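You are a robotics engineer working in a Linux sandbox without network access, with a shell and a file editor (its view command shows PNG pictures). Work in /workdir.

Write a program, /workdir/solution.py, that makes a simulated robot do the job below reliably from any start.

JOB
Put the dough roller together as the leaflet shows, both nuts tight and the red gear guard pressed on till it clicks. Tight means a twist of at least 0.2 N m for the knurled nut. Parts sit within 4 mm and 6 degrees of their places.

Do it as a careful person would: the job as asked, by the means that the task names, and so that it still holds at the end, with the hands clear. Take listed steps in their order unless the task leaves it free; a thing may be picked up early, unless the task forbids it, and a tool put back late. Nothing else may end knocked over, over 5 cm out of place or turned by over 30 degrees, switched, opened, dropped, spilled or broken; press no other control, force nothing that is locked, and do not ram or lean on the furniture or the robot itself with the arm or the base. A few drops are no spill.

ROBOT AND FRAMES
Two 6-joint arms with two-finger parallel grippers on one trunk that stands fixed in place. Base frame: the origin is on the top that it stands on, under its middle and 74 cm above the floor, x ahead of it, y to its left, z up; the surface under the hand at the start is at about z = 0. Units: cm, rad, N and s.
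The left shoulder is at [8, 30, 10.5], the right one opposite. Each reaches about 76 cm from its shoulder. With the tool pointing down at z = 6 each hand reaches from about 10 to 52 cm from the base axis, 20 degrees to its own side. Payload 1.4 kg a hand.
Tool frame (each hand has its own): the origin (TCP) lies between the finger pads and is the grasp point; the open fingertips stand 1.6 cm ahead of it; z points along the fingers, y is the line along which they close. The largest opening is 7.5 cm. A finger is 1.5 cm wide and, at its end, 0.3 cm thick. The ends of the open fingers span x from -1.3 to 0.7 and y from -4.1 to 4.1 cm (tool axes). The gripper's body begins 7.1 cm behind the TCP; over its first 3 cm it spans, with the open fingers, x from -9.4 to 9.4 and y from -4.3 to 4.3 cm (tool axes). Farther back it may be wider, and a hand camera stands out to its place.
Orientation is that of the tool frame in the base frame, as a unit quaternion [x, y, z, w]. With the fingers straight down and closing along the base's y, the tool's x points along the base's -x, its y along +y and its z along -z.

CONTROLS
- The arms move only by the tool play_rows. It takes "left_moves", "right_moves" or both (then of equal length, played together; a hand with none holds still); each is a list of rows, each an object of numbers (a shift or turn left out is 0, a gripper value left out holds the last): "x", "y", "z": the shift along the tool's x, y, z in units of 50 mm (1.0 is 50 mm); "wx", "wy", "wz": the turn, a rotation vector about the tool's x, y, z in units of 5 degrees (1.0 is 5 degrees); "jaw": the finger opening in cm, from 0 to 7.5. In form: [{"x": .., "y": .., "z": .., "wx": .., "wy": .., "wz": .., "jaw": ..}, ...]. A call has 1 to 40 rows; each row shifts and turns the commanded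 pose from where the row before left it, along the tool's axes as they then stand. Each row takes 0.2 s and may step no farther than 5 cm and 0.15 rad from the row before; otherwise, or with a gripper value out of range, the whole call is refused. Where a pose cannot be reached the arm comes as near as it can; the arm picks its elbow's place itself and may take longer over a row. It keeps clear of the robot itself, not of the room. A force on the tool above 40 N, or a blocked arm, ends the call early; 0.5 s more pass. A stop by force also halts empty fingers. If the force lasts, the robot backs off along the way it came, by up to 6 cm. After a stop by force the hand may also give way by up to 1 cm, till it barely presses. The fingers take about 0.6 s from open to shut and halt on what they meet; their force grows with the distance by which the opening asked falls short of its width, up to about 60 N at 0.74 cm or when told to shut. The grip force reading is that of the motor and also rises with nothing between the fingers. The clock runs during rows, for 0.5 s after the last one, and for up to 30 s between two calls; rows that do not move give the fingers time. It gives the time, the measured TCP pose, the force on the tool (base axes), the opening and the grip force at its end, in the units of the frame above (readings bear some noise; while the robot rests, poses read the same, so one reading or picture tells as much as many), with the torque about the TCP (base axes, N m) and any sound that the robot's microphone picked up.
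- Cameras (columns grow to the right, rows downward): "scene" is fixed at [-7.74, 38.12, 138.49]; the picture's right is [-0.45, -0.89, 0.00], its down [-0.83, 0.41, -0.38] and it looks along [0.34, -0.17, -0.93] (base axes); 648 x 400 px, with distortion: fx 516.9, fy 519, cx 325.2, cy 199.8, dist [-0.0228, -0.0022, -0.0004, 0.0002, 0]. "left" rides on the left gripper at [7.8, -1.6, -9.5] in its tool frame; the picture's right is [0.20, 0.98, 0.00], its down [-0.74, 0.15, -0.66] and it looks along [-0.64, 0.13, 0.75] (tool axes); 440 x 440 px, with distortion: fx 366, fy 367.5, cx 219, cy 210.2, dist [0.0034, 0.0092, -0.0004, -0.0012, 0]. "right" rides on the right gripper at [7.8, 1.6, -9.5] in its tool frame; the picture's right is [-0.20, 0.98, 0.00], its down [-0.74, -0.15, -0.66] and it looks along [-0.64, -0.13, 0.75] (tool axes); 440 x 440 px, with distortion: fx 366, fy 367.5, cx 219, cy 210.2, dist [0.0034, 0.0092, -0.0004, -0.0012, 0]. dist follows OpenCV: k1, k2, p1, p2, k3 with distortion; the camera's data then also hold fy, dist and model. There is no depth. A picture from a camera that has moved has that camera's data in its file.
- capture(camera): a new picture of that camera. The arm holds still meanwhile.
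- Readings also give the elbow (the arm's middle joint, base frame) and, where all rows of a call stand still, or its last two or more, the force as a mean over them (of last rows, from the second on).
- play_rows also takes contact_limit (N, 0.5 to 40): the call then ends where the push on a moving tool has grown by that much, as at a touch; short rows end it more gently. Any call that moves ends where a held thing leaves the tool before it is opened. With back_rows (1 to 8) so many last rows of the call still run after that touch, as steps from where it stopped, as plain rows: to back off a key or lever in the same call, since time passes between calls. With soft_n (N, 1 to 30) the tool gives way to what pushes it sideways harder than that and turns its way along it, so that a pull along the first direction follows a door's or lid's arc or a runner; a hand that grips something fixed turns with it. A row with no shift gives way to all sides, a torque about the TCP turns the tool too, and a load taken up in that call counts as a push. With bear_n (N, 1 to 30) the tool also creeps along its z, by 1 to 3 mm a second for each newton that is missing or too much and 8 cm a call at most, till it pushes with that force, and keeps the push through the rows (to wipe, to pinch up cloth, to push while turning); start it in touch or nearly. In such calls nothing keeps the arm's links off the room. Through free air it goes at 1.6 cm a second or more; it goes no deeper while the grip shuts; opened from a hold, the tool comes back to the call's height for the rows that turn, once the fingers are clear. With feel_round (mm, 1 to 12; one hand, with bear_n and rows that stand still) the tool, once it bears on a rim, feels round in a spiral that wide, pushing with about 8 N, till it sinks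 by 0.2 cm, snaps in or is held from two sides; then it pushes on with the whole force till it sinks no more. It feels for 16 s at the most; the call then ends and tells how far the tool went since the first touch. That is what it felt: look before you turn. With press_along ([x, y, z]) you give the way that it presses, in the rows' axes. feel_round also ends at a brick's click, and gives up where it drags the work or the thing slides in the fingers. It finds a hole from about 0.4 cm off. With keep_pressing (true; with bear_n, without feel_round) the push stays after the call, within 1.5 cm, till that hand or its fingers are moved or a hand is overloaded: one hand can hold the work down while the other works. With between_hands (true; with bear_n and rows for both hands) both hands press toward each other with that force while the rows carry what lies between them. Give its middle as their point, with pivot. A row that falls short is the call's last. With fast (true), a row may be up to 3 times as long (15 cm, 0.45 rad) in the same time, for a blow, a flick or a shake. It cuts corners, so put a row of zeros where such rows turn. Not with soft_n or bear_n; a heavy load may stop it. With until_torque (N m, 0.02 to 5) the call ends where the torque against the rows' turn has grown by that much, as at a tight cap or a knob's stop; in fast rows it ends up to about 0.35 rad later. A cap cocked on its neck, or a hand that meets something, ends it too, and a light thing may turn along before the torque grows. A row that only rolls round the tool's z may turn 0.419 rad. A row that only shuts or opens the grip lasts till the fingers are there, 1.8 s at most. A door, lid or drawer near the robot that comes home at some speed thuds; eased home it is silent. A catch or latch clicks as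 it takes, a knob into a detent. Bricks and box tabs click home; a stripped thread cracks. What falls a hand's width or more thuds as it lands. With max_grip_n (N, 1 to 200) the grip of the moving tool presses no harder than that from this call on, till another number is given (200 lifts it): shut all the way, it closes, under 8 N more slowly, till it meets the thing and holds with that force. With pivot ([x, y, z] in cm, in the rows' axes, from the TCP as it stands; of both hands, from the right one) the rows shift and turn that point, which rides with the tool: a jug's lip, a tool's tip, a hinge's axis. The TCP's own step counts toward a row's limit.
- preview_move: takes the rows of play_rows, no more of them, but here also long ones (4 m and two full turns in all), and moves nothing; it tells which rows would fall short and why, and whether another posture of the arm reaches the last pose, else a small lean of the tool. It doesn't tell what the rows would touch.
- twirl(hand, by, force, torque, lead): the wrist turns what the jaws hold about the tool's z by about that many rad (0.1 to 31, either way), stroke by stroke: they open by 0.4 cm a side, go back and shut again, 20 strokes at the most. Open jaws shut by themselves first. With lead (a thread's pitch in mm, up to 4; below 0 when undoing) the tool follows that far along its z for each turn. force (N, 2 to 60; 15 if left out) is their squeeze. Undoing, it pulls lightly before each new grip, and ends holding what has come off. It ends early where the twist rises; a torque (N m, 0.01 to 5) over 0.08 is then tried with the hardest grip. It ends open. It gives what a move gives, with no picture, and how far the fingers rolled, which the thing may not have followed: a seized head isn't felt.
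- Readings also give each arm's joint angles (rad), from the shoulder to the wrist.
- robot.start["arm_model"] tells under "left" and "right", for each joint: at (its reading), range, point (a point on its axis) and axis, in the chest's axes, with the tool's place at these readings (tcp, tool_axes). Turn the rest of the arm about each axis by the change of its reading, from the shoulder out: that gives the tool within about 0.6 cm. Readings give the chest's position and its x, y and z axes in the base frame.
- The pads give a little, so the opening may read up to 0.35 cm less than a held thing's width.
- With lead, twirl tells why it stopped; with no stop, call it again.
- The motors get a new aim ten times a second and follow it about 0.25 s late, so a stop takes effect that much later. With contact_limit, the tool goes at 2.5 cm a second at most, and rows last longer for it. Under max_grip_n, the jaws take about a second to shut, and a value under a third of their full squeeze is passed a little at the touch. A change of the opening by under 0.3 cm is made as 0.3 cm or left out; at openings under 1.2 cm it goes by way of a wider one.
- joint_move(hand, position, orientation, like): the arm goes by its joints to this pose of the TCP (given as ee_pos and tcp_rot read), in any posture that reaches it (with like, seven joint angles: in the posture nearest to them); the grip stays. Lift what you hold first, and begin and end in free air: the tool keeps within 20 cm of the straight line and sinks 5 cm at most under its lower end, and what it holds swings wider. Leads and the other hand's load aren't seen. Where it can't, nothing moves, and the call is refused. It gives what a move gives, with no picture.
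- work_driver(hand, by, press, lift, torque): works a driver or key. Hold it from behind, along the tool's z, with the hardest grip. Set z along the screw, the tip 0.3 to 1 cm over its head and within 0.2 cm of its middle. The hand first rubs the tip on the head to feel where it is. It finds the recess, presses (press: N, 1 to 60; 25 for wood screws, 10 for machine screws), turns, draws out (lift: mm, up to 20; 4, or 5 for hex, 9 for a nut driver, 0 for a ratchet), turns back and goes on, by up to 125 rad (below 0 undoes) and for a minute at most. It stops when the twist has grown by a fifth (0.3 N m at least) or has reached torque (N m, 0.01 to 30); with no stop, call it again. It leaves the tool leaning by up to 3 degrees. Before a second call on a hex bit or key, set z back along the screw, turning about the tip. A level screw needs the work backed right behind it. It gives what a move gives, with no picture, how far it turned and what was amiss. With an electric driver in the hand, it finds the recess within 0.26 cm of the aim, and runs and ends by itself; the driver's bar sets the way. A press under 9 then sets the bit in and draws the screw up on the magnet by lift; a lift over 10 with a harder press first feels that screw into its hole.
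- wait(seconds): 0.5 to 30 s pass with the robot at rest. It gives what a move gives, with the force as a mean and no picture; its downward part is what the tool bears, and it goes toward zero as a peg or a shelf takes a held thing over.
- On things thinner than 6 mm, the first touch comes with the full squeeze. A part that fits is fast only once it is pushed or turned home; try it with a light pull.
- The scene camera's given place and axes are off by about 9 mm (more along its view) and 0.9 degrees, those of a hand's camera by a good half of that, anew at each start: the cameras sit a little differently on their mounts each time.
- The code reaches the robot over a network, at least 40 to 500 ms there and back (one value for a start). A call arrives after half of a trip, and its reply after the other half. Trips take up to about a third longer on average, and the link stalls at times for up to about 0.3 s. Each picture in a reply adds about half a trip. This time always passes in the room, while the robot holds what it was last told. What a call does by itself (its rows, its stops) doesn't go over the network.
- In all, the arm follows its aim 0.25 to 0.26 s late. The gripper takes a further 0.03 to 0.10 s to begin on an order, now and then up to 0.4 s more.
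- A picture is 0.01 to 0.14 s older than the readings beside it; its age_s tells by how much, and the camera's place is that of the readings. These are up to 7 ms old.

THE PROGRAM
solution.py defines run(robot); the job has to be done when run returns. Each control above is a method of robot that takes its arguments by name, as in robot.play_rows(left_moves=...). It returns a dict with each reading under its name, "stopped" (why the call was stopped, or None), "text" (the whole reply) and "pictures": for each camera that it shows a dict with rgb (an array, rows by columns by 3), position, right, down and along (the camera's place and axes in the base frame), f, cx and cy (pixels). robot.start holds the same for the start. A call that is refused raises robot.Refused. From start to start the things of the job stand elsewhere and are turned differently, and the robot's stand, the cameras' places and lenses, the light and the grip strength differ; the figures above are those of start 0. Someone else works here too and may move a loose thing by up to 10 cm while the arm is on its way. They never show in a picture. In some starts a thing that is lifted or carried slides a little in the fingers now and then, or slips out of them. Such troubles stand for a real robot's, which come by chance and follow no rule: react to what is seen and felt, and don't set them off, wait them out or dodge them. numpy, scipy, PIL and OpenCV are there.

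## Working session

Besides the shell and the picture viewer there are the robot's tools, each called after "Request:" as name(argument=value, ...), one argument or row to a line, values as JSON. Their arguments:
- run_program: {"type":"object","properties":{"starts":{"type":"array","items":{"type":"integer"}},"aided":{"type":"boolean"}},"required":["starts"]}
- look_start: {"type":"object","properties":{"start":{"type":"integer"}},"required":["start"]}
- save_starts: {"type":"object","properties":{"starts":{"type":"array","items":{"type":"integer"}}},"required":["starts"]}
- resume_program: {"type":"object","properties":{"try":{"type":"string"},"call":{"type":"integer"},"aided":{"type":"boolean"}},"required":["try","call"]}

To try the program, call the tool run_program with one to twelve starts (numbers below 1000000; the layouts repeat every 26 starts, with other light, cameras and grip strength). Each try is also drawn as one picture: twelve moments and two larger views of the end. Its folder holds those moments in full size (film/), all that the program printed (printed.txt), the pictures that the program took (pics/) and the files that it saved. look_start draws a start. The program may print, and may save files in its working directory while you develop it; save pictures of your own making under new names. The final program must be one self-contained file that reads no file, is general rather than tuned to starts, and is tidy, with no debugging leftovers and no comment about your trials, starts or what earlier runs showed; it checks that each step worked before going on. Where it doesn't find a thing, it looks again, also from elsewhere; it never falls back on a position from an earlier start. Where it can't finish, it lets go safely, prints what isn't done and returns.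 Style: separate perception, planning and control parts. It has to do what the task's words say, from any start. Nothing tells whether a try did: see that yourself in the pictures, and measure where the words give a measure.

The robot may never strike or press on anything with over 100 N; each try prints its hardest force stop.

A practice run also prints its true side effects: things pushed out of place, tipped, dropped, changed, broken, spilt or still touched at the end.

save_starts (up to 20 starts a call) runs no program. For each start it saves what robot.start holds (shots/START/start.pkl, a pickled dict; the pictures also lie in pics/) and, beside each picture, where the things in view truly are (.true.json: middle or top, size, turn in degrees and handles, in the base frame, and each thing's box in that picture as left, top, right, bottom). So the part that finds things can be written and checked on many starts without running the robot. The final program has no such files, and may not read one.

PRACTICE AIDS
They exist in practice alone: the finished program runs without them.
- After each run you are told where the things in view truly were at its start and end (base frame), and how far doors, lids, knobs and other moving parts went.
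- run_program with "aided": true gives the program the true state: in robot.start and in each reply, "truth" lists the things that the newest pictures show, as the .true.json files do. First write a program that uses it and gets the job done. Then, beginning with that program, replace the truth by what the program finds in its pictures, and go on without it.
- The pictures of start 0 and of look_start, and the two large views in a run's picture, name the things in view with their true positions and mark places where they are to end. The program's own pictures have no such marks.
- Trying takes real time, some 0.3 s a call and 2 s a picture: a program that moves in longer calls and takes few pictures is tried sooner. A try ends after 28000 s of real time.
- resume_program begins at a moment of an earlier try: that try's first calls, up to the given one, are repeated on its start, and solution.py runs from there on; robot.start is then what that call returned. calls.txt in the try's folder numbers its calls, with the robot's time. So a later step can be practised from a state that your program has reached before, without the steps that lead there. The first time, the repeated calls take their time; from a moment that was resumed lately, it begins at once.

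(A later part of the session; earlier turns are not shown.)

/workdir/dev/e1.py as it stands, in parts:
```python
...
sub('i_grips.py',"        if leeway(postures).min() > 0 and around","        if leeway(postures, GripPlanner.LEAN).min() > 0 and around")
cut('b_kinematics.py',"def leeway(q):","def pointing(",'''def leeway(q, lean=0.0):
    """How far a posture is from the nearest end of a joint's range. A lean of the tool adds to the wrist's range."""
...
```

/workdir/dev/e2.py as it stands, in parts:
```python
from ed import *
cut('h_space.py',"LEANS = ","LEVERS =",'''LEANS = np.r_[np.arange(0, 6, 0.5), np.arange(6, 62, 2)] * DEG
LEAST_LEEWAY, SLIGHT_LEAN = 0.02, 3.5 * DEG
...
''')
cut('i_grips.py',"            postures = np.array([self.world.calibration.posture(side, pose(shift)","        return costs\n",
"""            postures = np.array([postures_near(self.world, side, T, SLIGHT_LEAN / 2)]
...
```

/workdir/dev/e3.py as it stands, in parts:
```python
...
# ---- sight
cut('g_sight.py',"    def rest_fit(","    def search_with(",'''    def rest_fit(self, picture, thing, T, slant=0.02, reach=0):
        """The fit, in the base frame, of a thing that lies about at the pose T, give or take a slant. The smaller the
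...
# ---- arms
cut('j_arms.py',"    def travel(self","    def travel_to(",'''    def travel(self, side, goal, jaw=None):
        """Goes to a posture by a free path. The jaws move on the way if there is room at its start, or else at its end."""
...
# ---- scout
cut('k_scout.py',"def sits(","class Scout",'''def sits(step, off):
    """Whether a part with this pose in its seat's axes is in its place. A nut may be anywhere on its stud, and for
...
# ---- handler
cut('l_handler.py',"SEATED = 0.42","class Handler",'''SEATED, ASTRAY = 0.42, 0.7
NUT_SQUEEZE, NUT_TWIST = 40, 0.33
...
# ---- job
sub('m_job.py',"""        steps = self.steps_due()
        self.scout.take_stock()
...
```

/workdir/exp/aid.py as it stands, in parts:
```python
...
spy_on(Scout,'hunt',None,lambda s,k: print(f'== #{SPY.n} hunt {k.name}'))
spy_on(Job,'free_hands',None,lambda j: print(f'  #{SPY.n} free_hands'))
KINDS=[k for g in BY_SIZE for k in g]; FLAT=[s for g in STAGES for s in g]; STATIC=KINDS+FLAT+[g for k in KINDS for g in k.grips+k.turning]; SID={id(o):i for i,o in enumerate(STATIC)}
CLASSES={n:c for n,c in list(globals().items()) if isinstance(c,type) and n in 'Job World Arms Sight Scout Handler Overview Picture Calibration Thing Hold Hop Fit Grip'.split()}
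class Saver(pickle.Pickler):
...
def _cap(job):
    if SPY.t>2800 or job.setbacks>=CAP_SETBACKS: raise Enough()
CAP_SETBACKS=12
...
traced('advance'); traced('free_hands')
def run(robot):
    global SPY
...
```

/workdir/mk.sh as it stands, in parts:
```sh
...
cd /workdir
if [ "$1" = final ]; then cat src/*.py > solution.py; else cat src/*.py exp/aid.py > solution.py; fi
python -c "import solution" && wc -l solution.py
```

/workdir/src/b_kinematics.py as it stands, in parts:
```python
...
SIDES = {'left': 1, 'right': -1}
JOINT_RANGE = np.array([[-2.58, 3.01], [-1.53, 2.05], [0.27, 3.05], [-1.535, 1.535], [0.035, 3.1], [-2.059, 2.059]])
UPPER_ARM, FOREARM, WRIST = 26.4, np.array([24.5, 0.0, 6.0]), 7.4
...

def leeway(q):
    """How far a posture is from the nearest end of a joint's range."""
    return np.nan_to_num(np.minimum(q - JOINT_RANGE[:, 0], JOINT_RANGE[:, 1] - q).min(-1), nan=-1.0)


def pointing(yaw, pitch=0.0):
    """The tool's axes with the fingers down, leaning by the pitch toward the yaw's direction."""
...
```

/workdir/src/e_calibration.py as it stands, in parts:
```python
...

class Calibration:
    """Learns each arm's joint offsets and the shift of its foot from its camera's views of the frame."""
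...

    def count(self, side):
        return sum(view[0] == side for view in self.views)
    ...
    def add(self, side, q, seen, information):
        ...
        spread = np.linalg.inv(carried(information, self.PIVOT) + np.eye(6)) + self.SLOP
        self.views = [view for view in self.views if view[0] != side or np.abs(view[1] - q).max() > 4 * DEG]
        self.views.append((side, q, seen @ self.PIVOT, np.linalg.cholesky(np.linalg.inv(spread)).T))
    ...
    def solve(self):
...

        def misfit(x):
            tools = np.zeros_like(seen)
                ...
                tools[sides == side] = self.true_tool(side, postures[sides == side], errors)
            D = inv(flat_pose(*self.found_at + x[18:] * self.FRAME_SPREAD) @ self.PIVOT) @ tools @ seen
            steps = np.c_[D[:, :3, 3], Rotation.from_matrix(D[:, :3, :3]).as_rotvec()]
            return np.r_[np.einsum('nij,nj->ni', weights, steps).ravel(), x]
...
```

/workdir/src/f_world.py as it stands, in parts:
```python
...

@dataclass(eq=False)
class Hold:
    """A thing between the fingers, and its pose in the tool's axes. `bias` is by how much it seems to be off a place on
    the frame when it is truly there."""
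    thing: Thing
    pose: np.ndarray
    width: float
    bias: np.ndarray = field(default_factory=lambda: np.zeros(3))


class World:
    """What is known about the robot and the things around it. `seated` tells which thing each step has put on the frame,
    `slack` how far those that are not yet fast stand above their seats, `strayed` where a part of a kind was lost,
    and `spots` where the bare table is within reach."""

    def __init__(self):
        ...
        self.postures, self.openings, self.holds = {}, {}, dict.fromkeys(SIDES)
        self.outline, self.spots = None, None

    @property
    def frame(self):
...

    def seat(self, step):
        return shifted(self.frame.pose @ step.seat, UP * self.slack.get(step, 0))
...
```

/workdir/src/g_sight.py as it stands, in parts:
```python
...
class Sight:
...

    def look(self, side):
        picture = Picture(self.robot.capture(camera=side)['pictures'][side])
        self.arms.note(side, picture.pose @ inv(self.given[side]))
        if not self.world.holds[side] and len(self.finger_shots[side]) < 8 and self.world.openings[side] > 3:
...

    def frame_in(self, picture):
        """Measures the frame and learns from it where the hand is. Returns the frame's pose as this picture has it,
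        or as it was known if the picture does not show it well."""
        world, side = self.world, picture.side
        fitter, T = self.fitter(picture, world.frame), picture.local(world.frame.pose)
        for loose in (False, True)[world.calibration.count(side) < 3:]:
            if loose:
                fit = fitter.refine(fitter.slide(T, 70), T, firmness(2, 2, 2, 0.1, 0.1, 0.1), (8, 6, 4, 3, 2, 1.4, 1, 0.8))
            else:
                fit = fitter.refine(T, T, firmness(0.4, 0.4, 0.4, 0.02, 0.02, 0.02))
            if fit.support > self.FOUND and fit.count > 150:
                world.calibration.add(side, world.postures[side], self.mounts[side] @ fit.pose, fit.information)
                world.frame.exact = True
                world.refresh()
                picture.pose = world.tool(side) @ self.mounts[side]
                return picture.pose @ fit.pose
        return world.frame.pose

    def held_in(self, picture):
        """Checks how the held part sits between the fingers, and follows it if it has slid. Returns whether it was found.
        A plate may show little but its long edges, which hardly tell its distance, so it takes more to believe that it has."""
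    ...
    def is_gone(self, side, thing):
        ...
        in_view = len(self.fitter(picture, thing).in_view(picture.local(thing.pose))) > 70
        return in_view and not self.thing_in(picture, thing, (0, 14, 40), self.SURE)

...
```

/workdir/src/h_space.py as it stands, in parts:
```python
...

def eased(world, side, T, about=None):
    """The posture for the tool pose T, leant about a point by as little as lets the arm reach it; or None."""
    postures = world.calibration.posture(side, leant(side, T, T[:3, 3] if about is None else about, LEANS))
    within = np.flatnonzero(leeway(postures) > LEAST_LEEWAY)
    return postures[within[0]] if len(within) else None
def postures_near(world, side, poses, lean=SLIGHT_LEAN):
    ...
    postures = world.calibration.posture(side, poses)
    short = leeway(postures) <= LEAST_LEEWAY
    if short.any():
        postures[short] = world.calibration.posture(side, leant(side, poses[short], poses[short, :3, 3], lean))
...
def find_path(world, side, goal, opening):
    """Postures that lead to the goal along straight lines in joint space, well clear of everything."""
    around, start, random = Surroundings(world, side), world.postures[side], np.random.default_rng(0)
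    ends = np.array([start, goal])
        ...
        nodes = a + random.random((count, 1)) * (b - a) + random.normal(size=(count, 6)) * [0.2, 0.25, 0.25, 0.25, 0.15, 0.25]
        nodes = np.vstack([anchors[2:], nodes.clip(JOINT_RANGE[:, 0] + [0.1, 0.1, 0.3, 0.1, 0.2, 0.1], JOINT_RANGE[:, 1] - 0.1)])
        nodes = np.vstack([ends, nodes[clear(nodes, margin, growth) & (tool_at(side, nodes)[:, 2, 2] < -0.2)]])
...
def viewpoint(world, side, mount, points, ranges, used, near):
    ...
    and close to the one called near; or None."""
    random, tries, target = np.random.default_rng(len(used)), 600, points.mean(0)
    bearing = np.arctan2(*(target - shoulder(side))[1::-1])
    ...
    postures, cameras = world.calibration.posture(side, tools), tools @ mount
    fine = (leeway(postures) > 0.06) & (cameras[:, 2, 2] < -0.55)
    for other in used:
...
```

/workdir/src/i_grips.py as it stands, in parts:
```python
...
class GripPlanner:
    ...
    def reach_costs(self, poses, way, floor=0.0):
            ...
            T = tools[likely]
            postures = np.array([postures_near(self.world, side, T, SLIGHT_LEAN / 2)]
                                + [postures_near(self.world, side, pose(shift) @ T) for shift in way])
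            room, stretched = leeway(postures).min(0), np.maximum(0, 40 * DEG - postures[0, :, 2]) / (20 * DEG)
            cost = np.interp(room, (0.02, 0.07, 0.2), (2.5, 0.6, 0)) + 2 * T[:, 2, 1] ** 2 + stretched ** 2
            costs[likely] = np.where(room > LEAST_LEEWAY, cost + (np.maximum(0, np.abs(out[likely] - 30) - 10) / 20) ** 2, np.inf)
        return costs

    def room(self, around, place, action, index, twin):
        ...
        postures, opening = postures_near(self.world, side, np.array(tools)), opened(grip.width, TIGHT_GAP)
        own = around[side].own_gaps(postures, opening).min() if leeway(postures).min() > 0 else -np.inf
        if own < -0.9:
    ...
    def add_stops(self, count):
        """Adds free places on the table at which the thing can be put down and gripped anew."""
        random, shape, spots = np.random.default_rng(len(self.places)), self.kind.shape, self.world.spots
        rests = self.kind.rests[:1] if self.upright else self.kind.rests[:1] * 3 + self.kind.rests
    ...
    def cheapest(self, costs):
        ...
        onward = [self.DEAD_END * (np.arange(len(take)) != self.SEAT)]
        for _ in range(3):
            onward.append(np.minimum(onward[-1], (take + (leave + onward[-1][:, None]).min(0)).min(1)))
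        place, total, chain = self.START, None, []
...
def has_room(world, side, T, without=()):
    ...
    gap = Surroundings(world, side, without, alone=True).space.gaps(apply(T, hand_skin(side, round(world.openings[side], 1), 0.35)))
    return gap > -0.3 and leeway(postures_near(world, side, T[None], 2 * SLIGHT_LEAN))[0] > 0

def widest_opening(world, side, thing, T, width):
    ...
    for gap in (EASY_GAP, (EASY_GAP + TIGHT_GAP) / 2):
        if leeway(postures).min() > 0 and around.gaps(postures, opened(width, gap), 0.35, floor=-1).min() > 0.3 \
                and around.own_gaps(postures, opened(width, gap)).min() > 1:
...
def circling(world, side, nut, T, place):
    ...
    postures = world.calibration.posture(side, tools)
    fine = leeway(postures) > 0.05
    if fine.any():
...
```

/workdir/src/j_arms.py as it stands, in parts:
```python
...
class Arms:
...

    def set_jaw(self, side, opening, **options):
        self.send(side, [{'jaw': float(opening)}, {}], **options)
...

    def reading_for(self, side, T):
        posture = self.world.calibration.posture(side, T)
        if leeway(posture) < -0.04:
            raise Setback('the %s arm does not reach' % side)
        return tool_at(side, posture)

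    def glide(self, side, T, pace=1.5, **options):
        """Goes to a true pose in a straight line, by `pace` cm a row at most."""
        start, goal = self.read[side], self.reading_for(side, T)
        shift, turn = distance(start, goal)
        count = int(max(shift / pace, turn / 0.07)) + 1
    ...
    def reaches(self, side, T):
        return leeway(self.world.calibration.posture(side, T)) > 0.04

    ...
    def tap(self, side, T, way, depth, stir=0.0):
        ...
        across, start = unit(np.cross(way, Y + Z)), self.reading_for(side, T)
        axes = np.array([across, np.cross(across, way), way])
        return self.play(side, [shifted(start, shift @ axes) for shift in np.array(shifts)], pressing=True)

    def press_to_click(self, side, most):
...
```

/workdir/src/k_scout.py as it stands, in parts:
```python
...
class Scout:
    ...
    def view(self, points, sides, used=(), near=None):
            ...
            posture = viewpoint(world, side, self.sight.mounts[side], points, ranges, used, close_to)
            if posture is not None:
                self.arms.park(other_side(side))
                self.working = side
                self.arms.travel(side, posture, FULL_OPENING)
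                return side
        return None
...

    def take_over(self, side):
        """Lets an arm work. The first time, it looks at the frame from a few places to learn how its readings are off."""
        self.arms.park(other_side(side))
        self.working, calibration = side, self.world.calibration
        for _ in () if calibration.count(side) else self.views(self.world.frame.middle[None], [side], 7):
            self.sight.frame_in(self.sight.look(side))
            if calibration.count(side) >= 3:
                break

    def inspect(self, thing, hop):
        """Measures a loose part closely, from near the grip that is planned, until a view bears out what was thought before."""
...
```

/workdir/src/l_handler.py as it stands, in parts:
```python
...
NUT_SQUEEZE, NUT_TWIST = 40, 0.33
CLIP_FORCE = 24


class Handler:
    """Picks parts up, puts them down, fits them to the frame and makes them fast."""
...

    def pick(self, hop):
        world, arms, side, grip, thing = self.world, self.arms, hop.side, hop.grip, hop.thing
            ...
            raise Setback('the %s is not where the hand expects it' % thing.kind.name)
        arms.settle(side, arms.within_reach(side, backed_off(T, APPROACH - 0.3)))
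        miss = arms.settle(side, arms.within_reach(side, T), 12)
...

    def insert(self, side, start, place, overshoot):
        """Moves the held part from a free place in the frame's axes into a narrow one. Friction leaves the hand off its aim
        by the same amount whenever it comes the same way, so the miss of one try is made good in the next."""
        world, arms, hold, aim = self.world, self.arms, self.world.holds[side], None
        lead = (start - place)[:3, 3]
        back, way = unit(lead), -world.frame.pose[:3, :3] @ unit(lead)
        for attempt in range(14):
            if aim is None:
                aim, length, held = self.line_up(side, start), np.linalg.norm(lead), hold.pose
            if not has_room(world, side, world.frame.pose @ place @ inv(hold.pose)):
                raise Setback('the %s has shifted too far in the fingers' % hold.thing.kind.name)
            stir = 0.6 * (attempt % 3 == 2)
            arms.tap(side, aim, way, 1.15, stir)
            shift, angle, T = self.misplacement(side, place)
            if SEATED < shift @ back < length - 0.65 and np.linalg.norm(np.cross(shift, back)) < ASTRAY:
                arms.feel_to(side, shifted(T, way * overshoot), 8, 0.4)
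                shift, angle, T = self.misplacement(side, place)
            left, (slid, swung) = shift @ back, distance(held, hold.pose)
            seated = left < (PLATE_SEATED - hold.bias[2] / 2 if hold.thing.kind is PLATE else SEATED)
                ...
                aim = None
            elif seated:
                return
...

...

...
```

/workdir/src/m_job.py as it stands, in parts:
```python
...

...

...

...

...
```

```bash
cd /workdir; cp -r src old/src_032; cd dev; cat > _e.py <<'E'
from ed import *
# --- reach
sub('b_kinematics.py',"[0.27, 3.05]","[0.45, 3.05]")
cut('b_kinematics.py',"def leeway(q):","def pointing",'''def leeway(q):
    """How far a posture is from the nearest end of a joint's range. Straightening the elbow gains little reach, so it counts less."""
    return np.nan_to_num(np.minimum((q - JOINT_RANGE[:, 0]) * [1, 1, 0.3, 1, 1, 1], JOINT_RANGE[:, 1] - q).min(-1), nan=-1.0)


''')
sub('f_world.py','''    def seat(self, step):''','''    def leeway(self, side, postures):
        """The leeway of joints that read like this, whether their stops are met as they read or as they truly stand."""
        return np.minimum(leeway(postures), leeway(postures + self.calibration.errors[side][:6]) + 0.03)

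    def seat(self, step):''')
sub('h_space.py','''def eased(world, side, T, about=None):''','''def eased(world, side, T, about=None, leans=LEANS):''')
sub('h_space.py','''T[:3, 3] if about is None else about, LEANS))
    within = np.flatnonzero(leeway(postures) > LEAST_LEEWAY)''','''T[:3, 3] if about is None else about, leans))
    within = np.flatnonzero(world.leeway(side, postures) > LEAST_LEEWAY)''')
sub('h_space.py',"short = leeway(postures) <=","short = world.leeway(side, postures) <=")
sub('h_space.py',"fine = (leeway(postures) > 0.06)","fine = (world.leeway(side, postures) > 0.1)")
sub('h_space.py',"+ [0.1, 0.1, 0.3, 0.1, 0.2, 0.1]","+ [0.1, 0.1, 0.2, 0.1, 0.2, 0.1]")
sub('h_space.py',"world.postures[side], np.random.default_rng(0)","world.postures[side], world.dice()")
sub('h_space.py',"np.random.default_rng(len(used)), 600","world.dice(len(used)), 600")
sub('i_grips.py',"np.random.default_rng(len(self.places))","self.world.dice(len(self.places))")
sub('i_grips.py','''            room, stretched = leeway(postures).min(0), np.maximum(0, 40 * DEG - postures[0, :, 2]) / (20 * DEG)
            cost = np.interp(room, (0.02, 0.07, 0.2), (2.5, 0.6, 0)) + 2 * T[:, 2, 1] ** 2 + stretched ** 2
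''','''            room = self.world.leeway(side, postures).min(0)
            cost = np.interp(room, (0.02, 0.07, 0.2), (2.5, 0.6, 0)) + 2 * T[:, 2, 1] ** 2
            cost += np.interp(self.world.leeway(side, self.world.calibration.posture(side, T)), (0.0, 0.03), (2.0, 0))
''')
sub('i_grips.py',"opening).min() if leeway(postures).min() > 0","opening).min() if self.world.leeway(side, postures).min() > 0")
sub('i_grips.py',"gap > -0.3 and leeway(postures_near(","gap > -0.3 and world.leeway(side, postures_near(")
sub('i_grips.py',"        if leeway(postures).min() > 0 and around","        if world.leeway(side, postures).min() > 0 and around")
sub('i_grips.py',"fine = leeway(postures) > 0.05","fine = world.leeway(side, postures) > 0.04")
cut('j_arms.py',"    def reading_for(","    def glide(",'''    def reading_for(self, side, T):
        """How the tool's pose reads when it truly is T or, if that lies just beyond reach, T with a slight lean."""
        posture = self.world.calibration.posture(side, T)
        if self.world.leeway(side, posture) < -0.02:
            posture = eased(self.world, side, T, leans=LEANS[LEANS < 2 * SLIGHT_LEAN])
        if posture is None:
            raise Setback('the %s arm does not reach' % side)
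        return tool_at(side, posture)

''')
sub('j_arms.py',"return leeway(self.world.calibration.posture(side, T)) > 0.04","return self.world.leeway(side, self.world.calibration.posture(side, T)) > 0.04")
sub('j_arms.py','''        for _ in range(3):
            stopped = self.follow(''','''        for _ in range(5):
            stopped = self.follow(''')
sub('j_arms.py','''        axes = np.array([across, np.cross(across, way), way])
        return self.play(side, [shifted(start, shift @ axes) for shift in np.array(shifts)], pressing=True)
''','''        poses = np.array([shifted(start, shift) for shift in shifts @ np.array([across, np.cross(across, way), way])])
        within = self.world.leeway(side, posture_for(side, poses)) > -0.025
        return self.play(side, list(poses[within]) or [start], pressing=True)
''')
sub('j_arms.py','''    def set_jaw(''','''    def come_to_rest(self, side):
        """A nearly straight arm goes on drifting for a second after a move."""
        if self.world.postures[side][2] < 36 * DEG:
            self.take(self.robot.wait(seconds=1.2))

    def set_jaw(''')
sub('g_sight.py','''    def look(self, side):
''','''    def look(self, side):
        self.arms.come_to_rest(side)
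''')
sub('f_world.py','''        self.outline, self.spots = None, None
''','''        self.outline, self.spots, self.setbacks = None, None, 0

    def dice(self, seed=0):
        """Random numbers for planning, which come out differently after each setback."""
        return np.random.default_rng([seed, self.setbacks])
''')
# --- frame epochs
cut('e_calibration.py',"class Calibration:","    SPREAD",'''@dataclass(eq=False)
class View:
    """The frame's pose in the tool's axes at some joint readings. `place` is where the frame stood, if it may have moved since."""
    side: str
    posture: np.ndarray
    seen: np.ndarray
    weight: np.ndarray
    place: np.ndarray = None


class Calibration:
    """Learns each arm's joint offsets and the shift of its foot from its camera's views of the frame."""

''')
cut('e_calibration.py',"    def count(self, side):","    @property",'''    def doubt_frame(self):
        """The frame may have been pushed: the views so far still tell about the arms, but new ones are to find its place."""
        for view in self.recent:
            view.place = self.frame
        self.found_at, self.frame_error = self.found_at + self.frame_error, np.zeros(3)

    def is_sound(self, side):
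        return sum(view.side == side for view in self.views) >= 3 and len(self.recent) >= 2

    @property
    def recent(self):
        return [view for view in self.views if view.place is None]

''')
cut('e_calibration.py',"        self.views = [view for view in self.views if view[0]","        def misfit",'''        self.views = [view for view in self.views if view.side != side or np.abs(view.posture - q).max() > 4 * DEG]
        self.views.append(View(side, q, seen @ self.PIVOT, np.linalg.cholesky(np.linalg.inv(spread)).T))
        self.solve()

    def solve(self):
        sides, postures, seen, weights = (np.array([getattr(view, name) for view in self.views])
                                          for name in ('side', 'posture', 'seen', 'weight'))
        recent = np.array([view.place is None for view in self.views])
        from_frame = np.array([np.eye(4) if view.place is None else inv(view.place @ self.PIVOT) for view in self.views])

''')
sub('e_calibration.py','''            D = inv(flat_pose(*self.found_at + x[18:] * self.FRAME_SPREAD) @ self.PIVOT) @ tools @ seen
''','''            from_frame[recent] = inv(flat_pose(*self.found_at + x[18:] * self.FRAME_SPREAD) @ self.PIVOT)
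            D = from_frame @ tools @ seen
''')
cut('g_sight.py',"    def frame_in(","    def held_in(",'''    def frame_in(self, picture):
        """Measures the frame and learns from it where the hand is. Returns the frame's pose as this picture has it. Where
        little of it shows, that only touches up what was known."""
        world, side = self.world, picture.side
        fitter, T = self.fitter(picture, world.frame), picture.local(world.frame.pose)
        for loose in (False, True)[not world.calibration.is_sound(side):]:
            if loose:
                fit = fitter.refine(fitter.slide(T, 70), T, firmness(2, 2, 2, 0.1, 0.1, 0.1), (8, 6, 4, 3, 2, 1.4, 1, 0.8))
            else:
                fit = fitter.refine(T, T, firmness(0.4, 0.4, 0.4, 0.02, 0.02, 0.02))
            if fit.support > self.FOUND and fit.count > 150:
                world.calibration.add(side, world.postures[side], self.mounts[side] @ fit.pose, fit.information)
                world.frame.exact = True
                world.refresh()
                picture.pose = world.tool(side) @ self.mounts[side]
                return picture.pose @ fit.pose
        fit = fitter.refine(T, T, firmness(0.15, 0.15, 0.15, 0.005, 0.005, 0.005))
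        return picture.pose @ fit.pose if fit.support > 0.5 and fit.count > 35 else world.frame.pose

''')
cut('k_scout.py',"    def take_over(","    def inspect(",'''    def take_over(self, side):
        """Lets an arm work. The first time, and when the frame may have moved, it looks at the frame from a few places."""
        self.arms.park(other_side(side))
        self.working, frame, calibration = side, self.world.frame, self.world.calibration
        for _ in self.views(frame.middle[None], [side], 7) if frame and not calibration.is_sound(side) else ():
            self.sight.frame_in(self.sight.look(side))
            if calibration.is_sound(side):
                break

''')
sub('k_scout.py','''            if posture is not None:
                self.arms.park(other_side(side))
                self.working = side
                self.arms.travel(side, posture, FULL_OPENING)
''','''            if posture is not None and side != self.working:
                self.take_over(side)
                return self.view(points, [side], used, close_to)
            if posture is not None:
                self.arms.park(other_side(side))
                self.arms.travel(side, posture, FULL_OPENING)
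''')
# --- pick
sub('g_sight.py',"return in_view and not self.thing_in(picture, thing, (0, 14, 40), self.SURE)",
 "return in_view and not any(self.thing_in(picture, thing, reaches, self.SURE) for reaches in ((0, 14, 40), (70, 110)))")
cut('l_handler.py',"    def pick(","        arms.settle(side, arms.within_reach(side, backed_off(T, APPROACH - 0.3)))",'''    def hover(self, side, thing, grip):
        """Brings the open fingers over a part, and follows it until a picture shows it where it was thought to be.
        Returns the tool's pose for the grip."""
        for _ in range(3):
            thought = thing.pose @ grip.pose
            self.arms.travel_to(side, backed_off(thought), widest_opening(self.world, side, thing, thought, grip.width))
            gone = self.sight.is_gone(side, thing)
            T, thing.exact = thing.pose @ grip.pose, False
            if gone:
                break
            if distance(thought, T)[0] < 1.5:
                if has_room(self.world, side, T, [thing]):
                    return T
                break
        raise Setback('the %s is not where the hand expects it' % thing.kind.name)

    def pick(self, hop):
        world, arms, side, grip, thing = self.world, self.arms, hop.side, hop.grip, hop.thing
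        thing.pose = hop.start
        T, opening = self.hover(side, thing, grip), world.openings[side]
''')
# --- tighten
sub('l_handler.py','''            stopped = arms.through(side, tools[1:], until_torque=NUT_TWIST)
            reached = np.argmin([distance(T, world.tool(side))[1] for T in tools])
            arms.set_jaw(side, opening, max_grip_n=200)
''','''            try:
                stopped = arms.through(side, tools[1:], until_torque=NUT_TWIST)
                reached = np.argmin([distance(T, world.tool(side))[1] for T in tools])
            finally:
                arms.set_jaw(side, opening, max_grip_n=200)
''')
E
python _e.py; cd ..; python - <<'E'
import re,glob,collections,numpy as np
# angles at taps that were followed by success in the same line-up
A=collections.defaultdict(list)
for f in sorted(glob.glob('runs/028*/log.txt')+glob.glob('runs/032*/log.txt')):
    for sec in open(f,errors='ignore').read().split('\n== ')[1:]:
        h=sec.split('\n')[0]
        if 'carry' not in h or 'final' not in h: continue
        kind=re.search(r'carry (.*?) (left|right)',h)[1]; bad='Setback' in sec
        a=[float(x) for x in re.findall(r'tap[^\n]*\n(?:[^\n]*held[^\n]*\n)\s*off z[^\]]*\] ([\d.]+)deg',sec)]
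        if a and (max(a)>3): print(f[5:16],h.split()[0],kind,'BAD' if bad else '',a)
E
```

```text
028_start11 #249 cap  [4.6, 5.6, 4.8]
028_start12 #544 plate  [2.3, 3.4, 5.2, 2.3, 1.0, 0.6, 1.4]
028_start14 #491 guard  [4.3, 1.8, 0.9, 0.3, 0.6, 0.1]
028_start14 #548 plate BAD [0.7, 6.1, 1.4, 1.4, 1.6, 1.1, 1.7, 1.8, 1.1, 2.0, 1.8, 1.2, 2.0, 1.9]
028_start7/ #531 guard BAD [2.8, 2.7, 3.1, 2.7, 2.7, 3.1, 2.8, 2.8, 3.2, 3.1, 3.1, 2.1, 0.4, 0.8, 0.8, 0.9, 0.9, 0.8, 0.5, 0.7, 0.4, 1.1, 0.5, 0.5, 0.6, 0.3, 0.5, 0.3]
032_start26 #200 cap  [0.9, 0.7, 3.2, 1.5]
032_start26 #268 nut BAD [0.7, 1.0, 1.7, 1.4, 1.2, 1.8, 3.3, 1.1, 1.6, 1.2, 1.2, 1.8, 1.1, 1.4]
032_start26 #581 plate BAD [2.1, 1.8, 2.5, 3.5, 3.2, 3.5, 4.0, 4.3, 4.7, 5.1, 5.6, 6.2]
032_start30 #126 tall bearing  [4.2]
032_start31 #14 short bearing BAD [3.3]
032_start31 #125 short bearing BAD [3.5, 3.2]
032_start31 #169 short bearing BAD [3.8]
032_start31 #386 tall bearing BAD [4.3, 0.3, 0.4, 0.6, 1.2, 1.1, 0.9, 1.3, 2.6, 2.2, 2.6, 3.7, 3.4, 3.7]
032_start31 #498 cap  [3.3]
032_start32 #107 short bearing BAD [4.4, 4.2, 4.2, 1.6, 1.1, 1.6, 1.9, 1.5]
```

```bash
cd /workdir/dev; cat > _e.py <<'E'
from ed import *
cut('i_grips.py',"            postures = np.array([postures_near(self.world, side, T, SLIGHT_LEAN / 2)]","        return costs",'''            along = [(T, SLIGHT_LEAN / 2)] + [(pose(shift) @ T, SLIGHT_LEAN) for shift in way]
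            room, leaning = (np.min([self.world.leeway(side, postures_near(self.world, side, poses, share * lean))
                                     for poses, lean in along], 0) for share in (0, 1))
            cost = np.interp(room, (-0.05, 0.02, 0.07, 0.2), (5.0, 2.5, 0.6, 0)) + 2 * T[:, 2, 1] ** 2
            costs[likely] = np.where(leaning > LEAST_LEEWAY, cost + (np.maximum(0, np.abs(out[likely] - 30) - 10) / 20) ** 2, np.inf)
''')
sub('h_space.py',"    if short.any():","    if lean and short.any():")
sub('l_handler.py','''CLIP_FORCE = 24
''','''CLIP_FORCE = 24
# Where each try aims, counted from where the pictures put the hole.
PROBES = ring(np.vstack([np.zeros((4, 2)), circle((0, 0), 0.16, 5)[[0, 2, 4, 1, 3]], circle((0, 0), -0.28, 7)[[0, 2, 4, 6, 1, 3, 5]]]), 2, 0)
''')
cut('l_handler.py',"    def insert(","    def clip_on(",'''    def insert(self, side, start, place, overshoot):
        """Moves the held part from a free place in the frame's axes into a narrow one. Friction leaves the hand off its aim
        by the same amount whenever it comes the same way, so the miss of one try is made good in the next."""
        world, arms, hold, aim = self.world, self.arms, self.world.holds[side], None
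        lead = (start - place)[:3, 3]
        back, way = unit(lead), -world.frame.pose[:3, :3] @ unit(lead)
        for attempt, probe in enumerate(PROBES):
            if aim is None:
                aim, length, held = self.line_up(side, start), np.linalg.norm(lead), hold.pose
            if not has_room(world, side, world.frame.pose @ place @ inv(hold.pose)):
                raise Setback('the %s has shifted too far in the fingers' % hold.thing.kind.name)
            stir = 0.6 * (attempt % 3 == 2)
            stopped = arms.tap(side, shifted(aim, probe), way, 1.15, stir)
            shift, angle, T = self.misplacement(side, place)
            if SEATED < shift @ back < length - 0.65 and np.linalg.norm(np.cross(shift, back)) < ASTRAY:
                arms.feel_to(side, shifted(T, way * overshoot), 8, 0.4)
                shift, angle, T = self.misplacement(side, place)
            left, (slid, swung) = shift @ back, distance(held, hold.pose)
            seated = left < (PLATE_SEATED - hold.bias[2] / 2 if hold.thing.kind is PLATE else SEATED)
            if np.linalg.norm(np.cross(shift, back)) > ASTRAY or not seated and (slid > 0.5 or max(swung, angle) > 3.5 * DEG):
                arms.feel_to(side, arms.within_reach(side, shifted(world.tool(side), way * (left - np.linalg.norm(lead)))), 15)
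                aim = None
            elif seated:
                return
            elif not stopped and self.rejudge_distance(side, left):
                aim = None
            elif left < length - 0.65:
                length = left + 0.4
                aim = arms.within_reach(side, shifted(T, -way * length))
            elif not stir:
                here, there = hold.thing.pose, shifted(T @ hold.pose, probe - way * left)
                aim = shifted(turned(aim, here[:3, 3], yaw_of(there @ inv(here))), (there - here)[:3, 3])
        raise Setback('the %s does not go in' % hold.thing.kind.name)

''')
cut('m_job.py',"    def carry(","    def tighten(",'''    def carry(self, hop):
        self.scout.take_over(hop.side)
        pushed = False
        try:
            self.handler.pick(hop)
            if hop.final:
                pushed = True
                self.handler.fit(hop)
                self.scout.confirm(hop.side, hop.step)
                pushed = hop.step.kind is GUARD
            else:
                self.handler.put_down(hop.side, hop.goal)
        except Setback as setback:
            if not isinstance(setback, Lost):
                self.failed.append(hop)
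            raise
        finally:
            if pushed:
                self.world.calibration.doubt_frame()

''')
sub('m_job.py',"        self.failed, self.setbacks = [], 0","        self.failed = []")
sub('m_job.py','''        if any(self.world.holds.values()):
            self.free_hands()
        self.scout.take_stock()''','''        self.scout.take_stock()''')
cut('m_job.py',"    def free_hands(","def run(robot)",'''    def free_hands(self, anyhow):
        """Puts down what is held on a free spot, or, if it has to be done anyhow, where it is. Then draws the arms back."""
        for side, hold in self.world.holds.items():
            if hold and anyhow:
                self.handler.lower(side, hold.thing.lowest + 1)
            elif hold:
                self.handler.lift(side)
                hop = self.plan([hold.thing], aside=True)
                if not hop:
                    raise Setback('no free spot for the %s' % hold.thing.kind.name)
                self.handler.put_down(side, hop.goal)
            elif side == self.scout.working:
                self.arms.rise(side, APPROACH)
        self.scout.stand_back()

    def goes_through(self, action, *arguments):
        try:
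            action(*arguments)
            return True
        except Exception as trouble:
            print('Setback:', trouble)
            self.world.setbacks += 1
            return False

    def attempt(self, action):
        """Returns whether the action went through. If it did not, the hands are freed for what comes next."""
        if self.goes_through(action):
            return True
        any(self.goes_through(self.free_hands, anyhow) for anyhow in (False, False, False, True, True))
        return False

    def run(self):
        any(self.attempt(self.scout.survey) for _ in range(3))
        for _ in range(self.MOST_TRIES):
            if self.steps_due() and self.world.setbacks < self.MOST_SETBACKS and not any(self.world.holds.values()):
                self.attempt(self.advance)
        self.attempt(self.scout.stand_back)
        undone = [step.kind.name for stage in STAGES for step in stage if not self.world.is_done(step)]
        print('Not done: ' + ', '.join(undone) if undone else 'The dough roller is assembled.')


''')
sub('m_job.py',"80, 24","80, 30")
sub('exp/aid.py',"job.setbacks>=CAP_SETBACKS","job.world.setbacks>=CAP_SETBACKS")
sub('exp/aid.py',"Hop Fit Grip'","Hop Fit Grip View'")
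sub('exp/aid.py',"None,lambda j: print(f'  #{SPY.n} free_hands'))","None,lambda j,a: print(f'  #{SPY.n} free_hands',a))")
E
python _e.py; cd ..; grep -n "calibration.count\|\.count(" src/*.py exp/aid.py; ./mk.sh; cd dev; (J4=-4 timeout 570 python plan.py 0 1 2 3 4 5 6 7 8 9 10 11 12 > /tmp/p1.txt 2>&1 & J4=-4 timeout 570 python plan.py 13 14 15 16 17 18 19 20 21 22 23 24 25 > /tmp/p2.txt 2>&1; wait); cat /tmp/p1.txt /tmp/p2.txt
```

```text
2824 solution.py
 0  L0.4 R3.3 L0.3 | L0.5 | L1.2 R2.4 | L0.5 | L0.6 L1.5 | L0.5s32 L0.5s36 | L4.9 L1.2 | L1.1 R5.3 |  44s paths 20s ahead 9s
 1  R3.2 L0.2 L5.6 | L0.5 | L0.4 L1.0 | L0.9 | L0.7 L1.8 | L0.5s42 L0.7s27 | L1.2 | L1.2 L6.7 |  78s paths 54s ahead 6s
 2  L2.1 R9.0 L0.6 | L0.4 | L0.4 R1.1 | L0.2 | R1.2 R3.6 L0.7 | L0.4s42 L1.0s26 | L5.8 | R0.5 L0.9 |  43s paths 31s ahead 3s
 3  L0.4 R11.9 L0.2 | L1.2 | L0.2 R3.9 L0.4 | L1.1 | L0.4 L0.9 | L0.4s42 L1.8s37 | L5.9 L1.4 | L0.2 L2.1 |  54s paths 37s ahead 4s
 4  L0.4 L1.1 | L3.5 L0.4 | L0.7 L3.1 | L3.9 L0.2 | L1.1 R5.9 L2.2 | L4.8s41 none | L4.0 | L0.6 L2.9 |  28s paths 19s ahead 2s
 5  L2.6 L4.7 | L1.1 | L5.4 R7.8 L4.8 | L1.0 | L2.4 L7.4 L4.5 | L4.4s20 L5.3s17 | L4.8 | R4.1 L1.0 R20.2 L16.6 |  44s paths 11s ahead 1s
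 6  [nut] R10.7 L0.5 R7.2 L0.7 | L4.0 L0.4 | L2.3 R4.5 L1.6 | L1.4 | R5.1 L2.1 R9.0 L3.0 | L0.6s35 L0.7s28 | L1.2 | L0.0 R3.2 L0.1 |  58s paths 26s ahead 10s
 7  R0.5 R0.8 | L1.1 | R0.8 R1.1 | L1.0 | R0.8 R1.9 | R0.6s30 R1.4s31 | R5.0 | R0.1 R0.1 |  35s paths 25s ahead 4s
 8  R0.2 R5.1 | L0.4 | R0.4 R1.0 | L0.1 | R0.5 L2.7 | L0.4s41 L0.6s29 | L5.0 L0.9 | R0.4 L1.5 |  30s paths 17s ahead 4s
 9  R0.3 R10.5 R1.3 | R3.5 | R0.4 R0.5 | R2.6 | R0.8 R1.7 | R0.4s41 R0.6s34 | L4.7 R1.2 | R0.1 R0.6 |  74s paths 48s ahead 7s
10  L2.8 R5.1 L0.7 | L0.5 | L1.6 R3.9 L1.0 | L0.4 | L1.8 R4.6 L1.2 | L0.4s42 L1.0s27 | L4.3 | R1.3 R5.0 |  38s paths 16s ahead 7s
13  L0.3 L1.1 | L0.8 | L0.2 L0.3 | L1.5 | L0.4 L0.8 | L0.4s41 L1.2s42 | L1.1 | L0.3 L2.1 |  59s paths 43s ahead 8s
14  [cap] R3.3 R0.2 R2.9 | L0.6 | R0.2 none | L0.6 | R0.4 R0.9 | R0.8s30 L1.2s29 | R12.3 | R0.3 R0.6 |  55s paths 36s ahead 6s
15  L0.2 L0.3 | L0.6 | L0.3 L0.3 | L1.2 | L0.4 L0.9 | L0.4s41 L0.4s41 | L4.9 L1.5 | L2.5 R5.3 L0.2 |  29s paths 18s ahead 4s
16  L0.2 L3.9 | L0.4 | L0.3 R1.4 | L0.3 | L0.5 R1.5 | L0.5s42 L1.2s30 | L1.5 | R0.4 R1.4 |  25s paths 14s ahead 5s
17  [nut] L3.1 L0.2 L0.5 | L0.6 | L3.0 L5.1 L0.2 | L1.0 | L0.4 L0.5 | L0.4s41 L0.6s41 | L0.9 | L0.2 L0.9 |  54s paths 30s ahead 11s
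18  R0.3 R5.9 R0.3 | R0.7 | R0.3 R1.4 | R1.4 | R0.4 R1.8 | R0.4s41 L7.6s34 | R2.4 | R0.2 R2.0 |  88s paths 16s ahead 44s
19  L0.7 R4.0 L0.6 | L5.1 | L0.8 L3.8 L1.0 | L8.8 | L0.8 L1.7 | R7.1 L1.0s25 L11.9s24 | L9.9 L3.0 | L0.5 L1.2 |  62s paths 25s ahead 9s
20  R0.3 R21.7 R0.4 | L0.4 | R0.5 R0.6 | L0.3 | R0.6 R1.5 | R0.6s42 none | R3.3 | R0.4 R1.5 |  31s paths 18s ahead 2s
21  L1.7 R5.3 R1.9 | L0.4 | R1.0 R10.6 L0.7 | L0.4 | R1.0 none | L0.4s42 L1.7s23 | L1.2 | R1.1 R1.9 |  41s paths 18s ahead 7s
22  L0.2 L1.8 | L0.6 | L0.2 L1.3 | L0.1 | L0.4 R3.3 | L0.4s41 L1.7s30 | L1.1 | L2.3 R3.7 |  34s paths 15s ahead 10s
23  R1.7 R2.9 | R1.7 | R2.4 none | R3.0 | R1.5 R1.6 | R3.0s20 R4.5s20 | R4.4 | R0.6 R7.6 |  27s paths 12s ahead 1s
```

```bash
cd /workdir; ./mk.sh
```

```text
2824 solution.py
```

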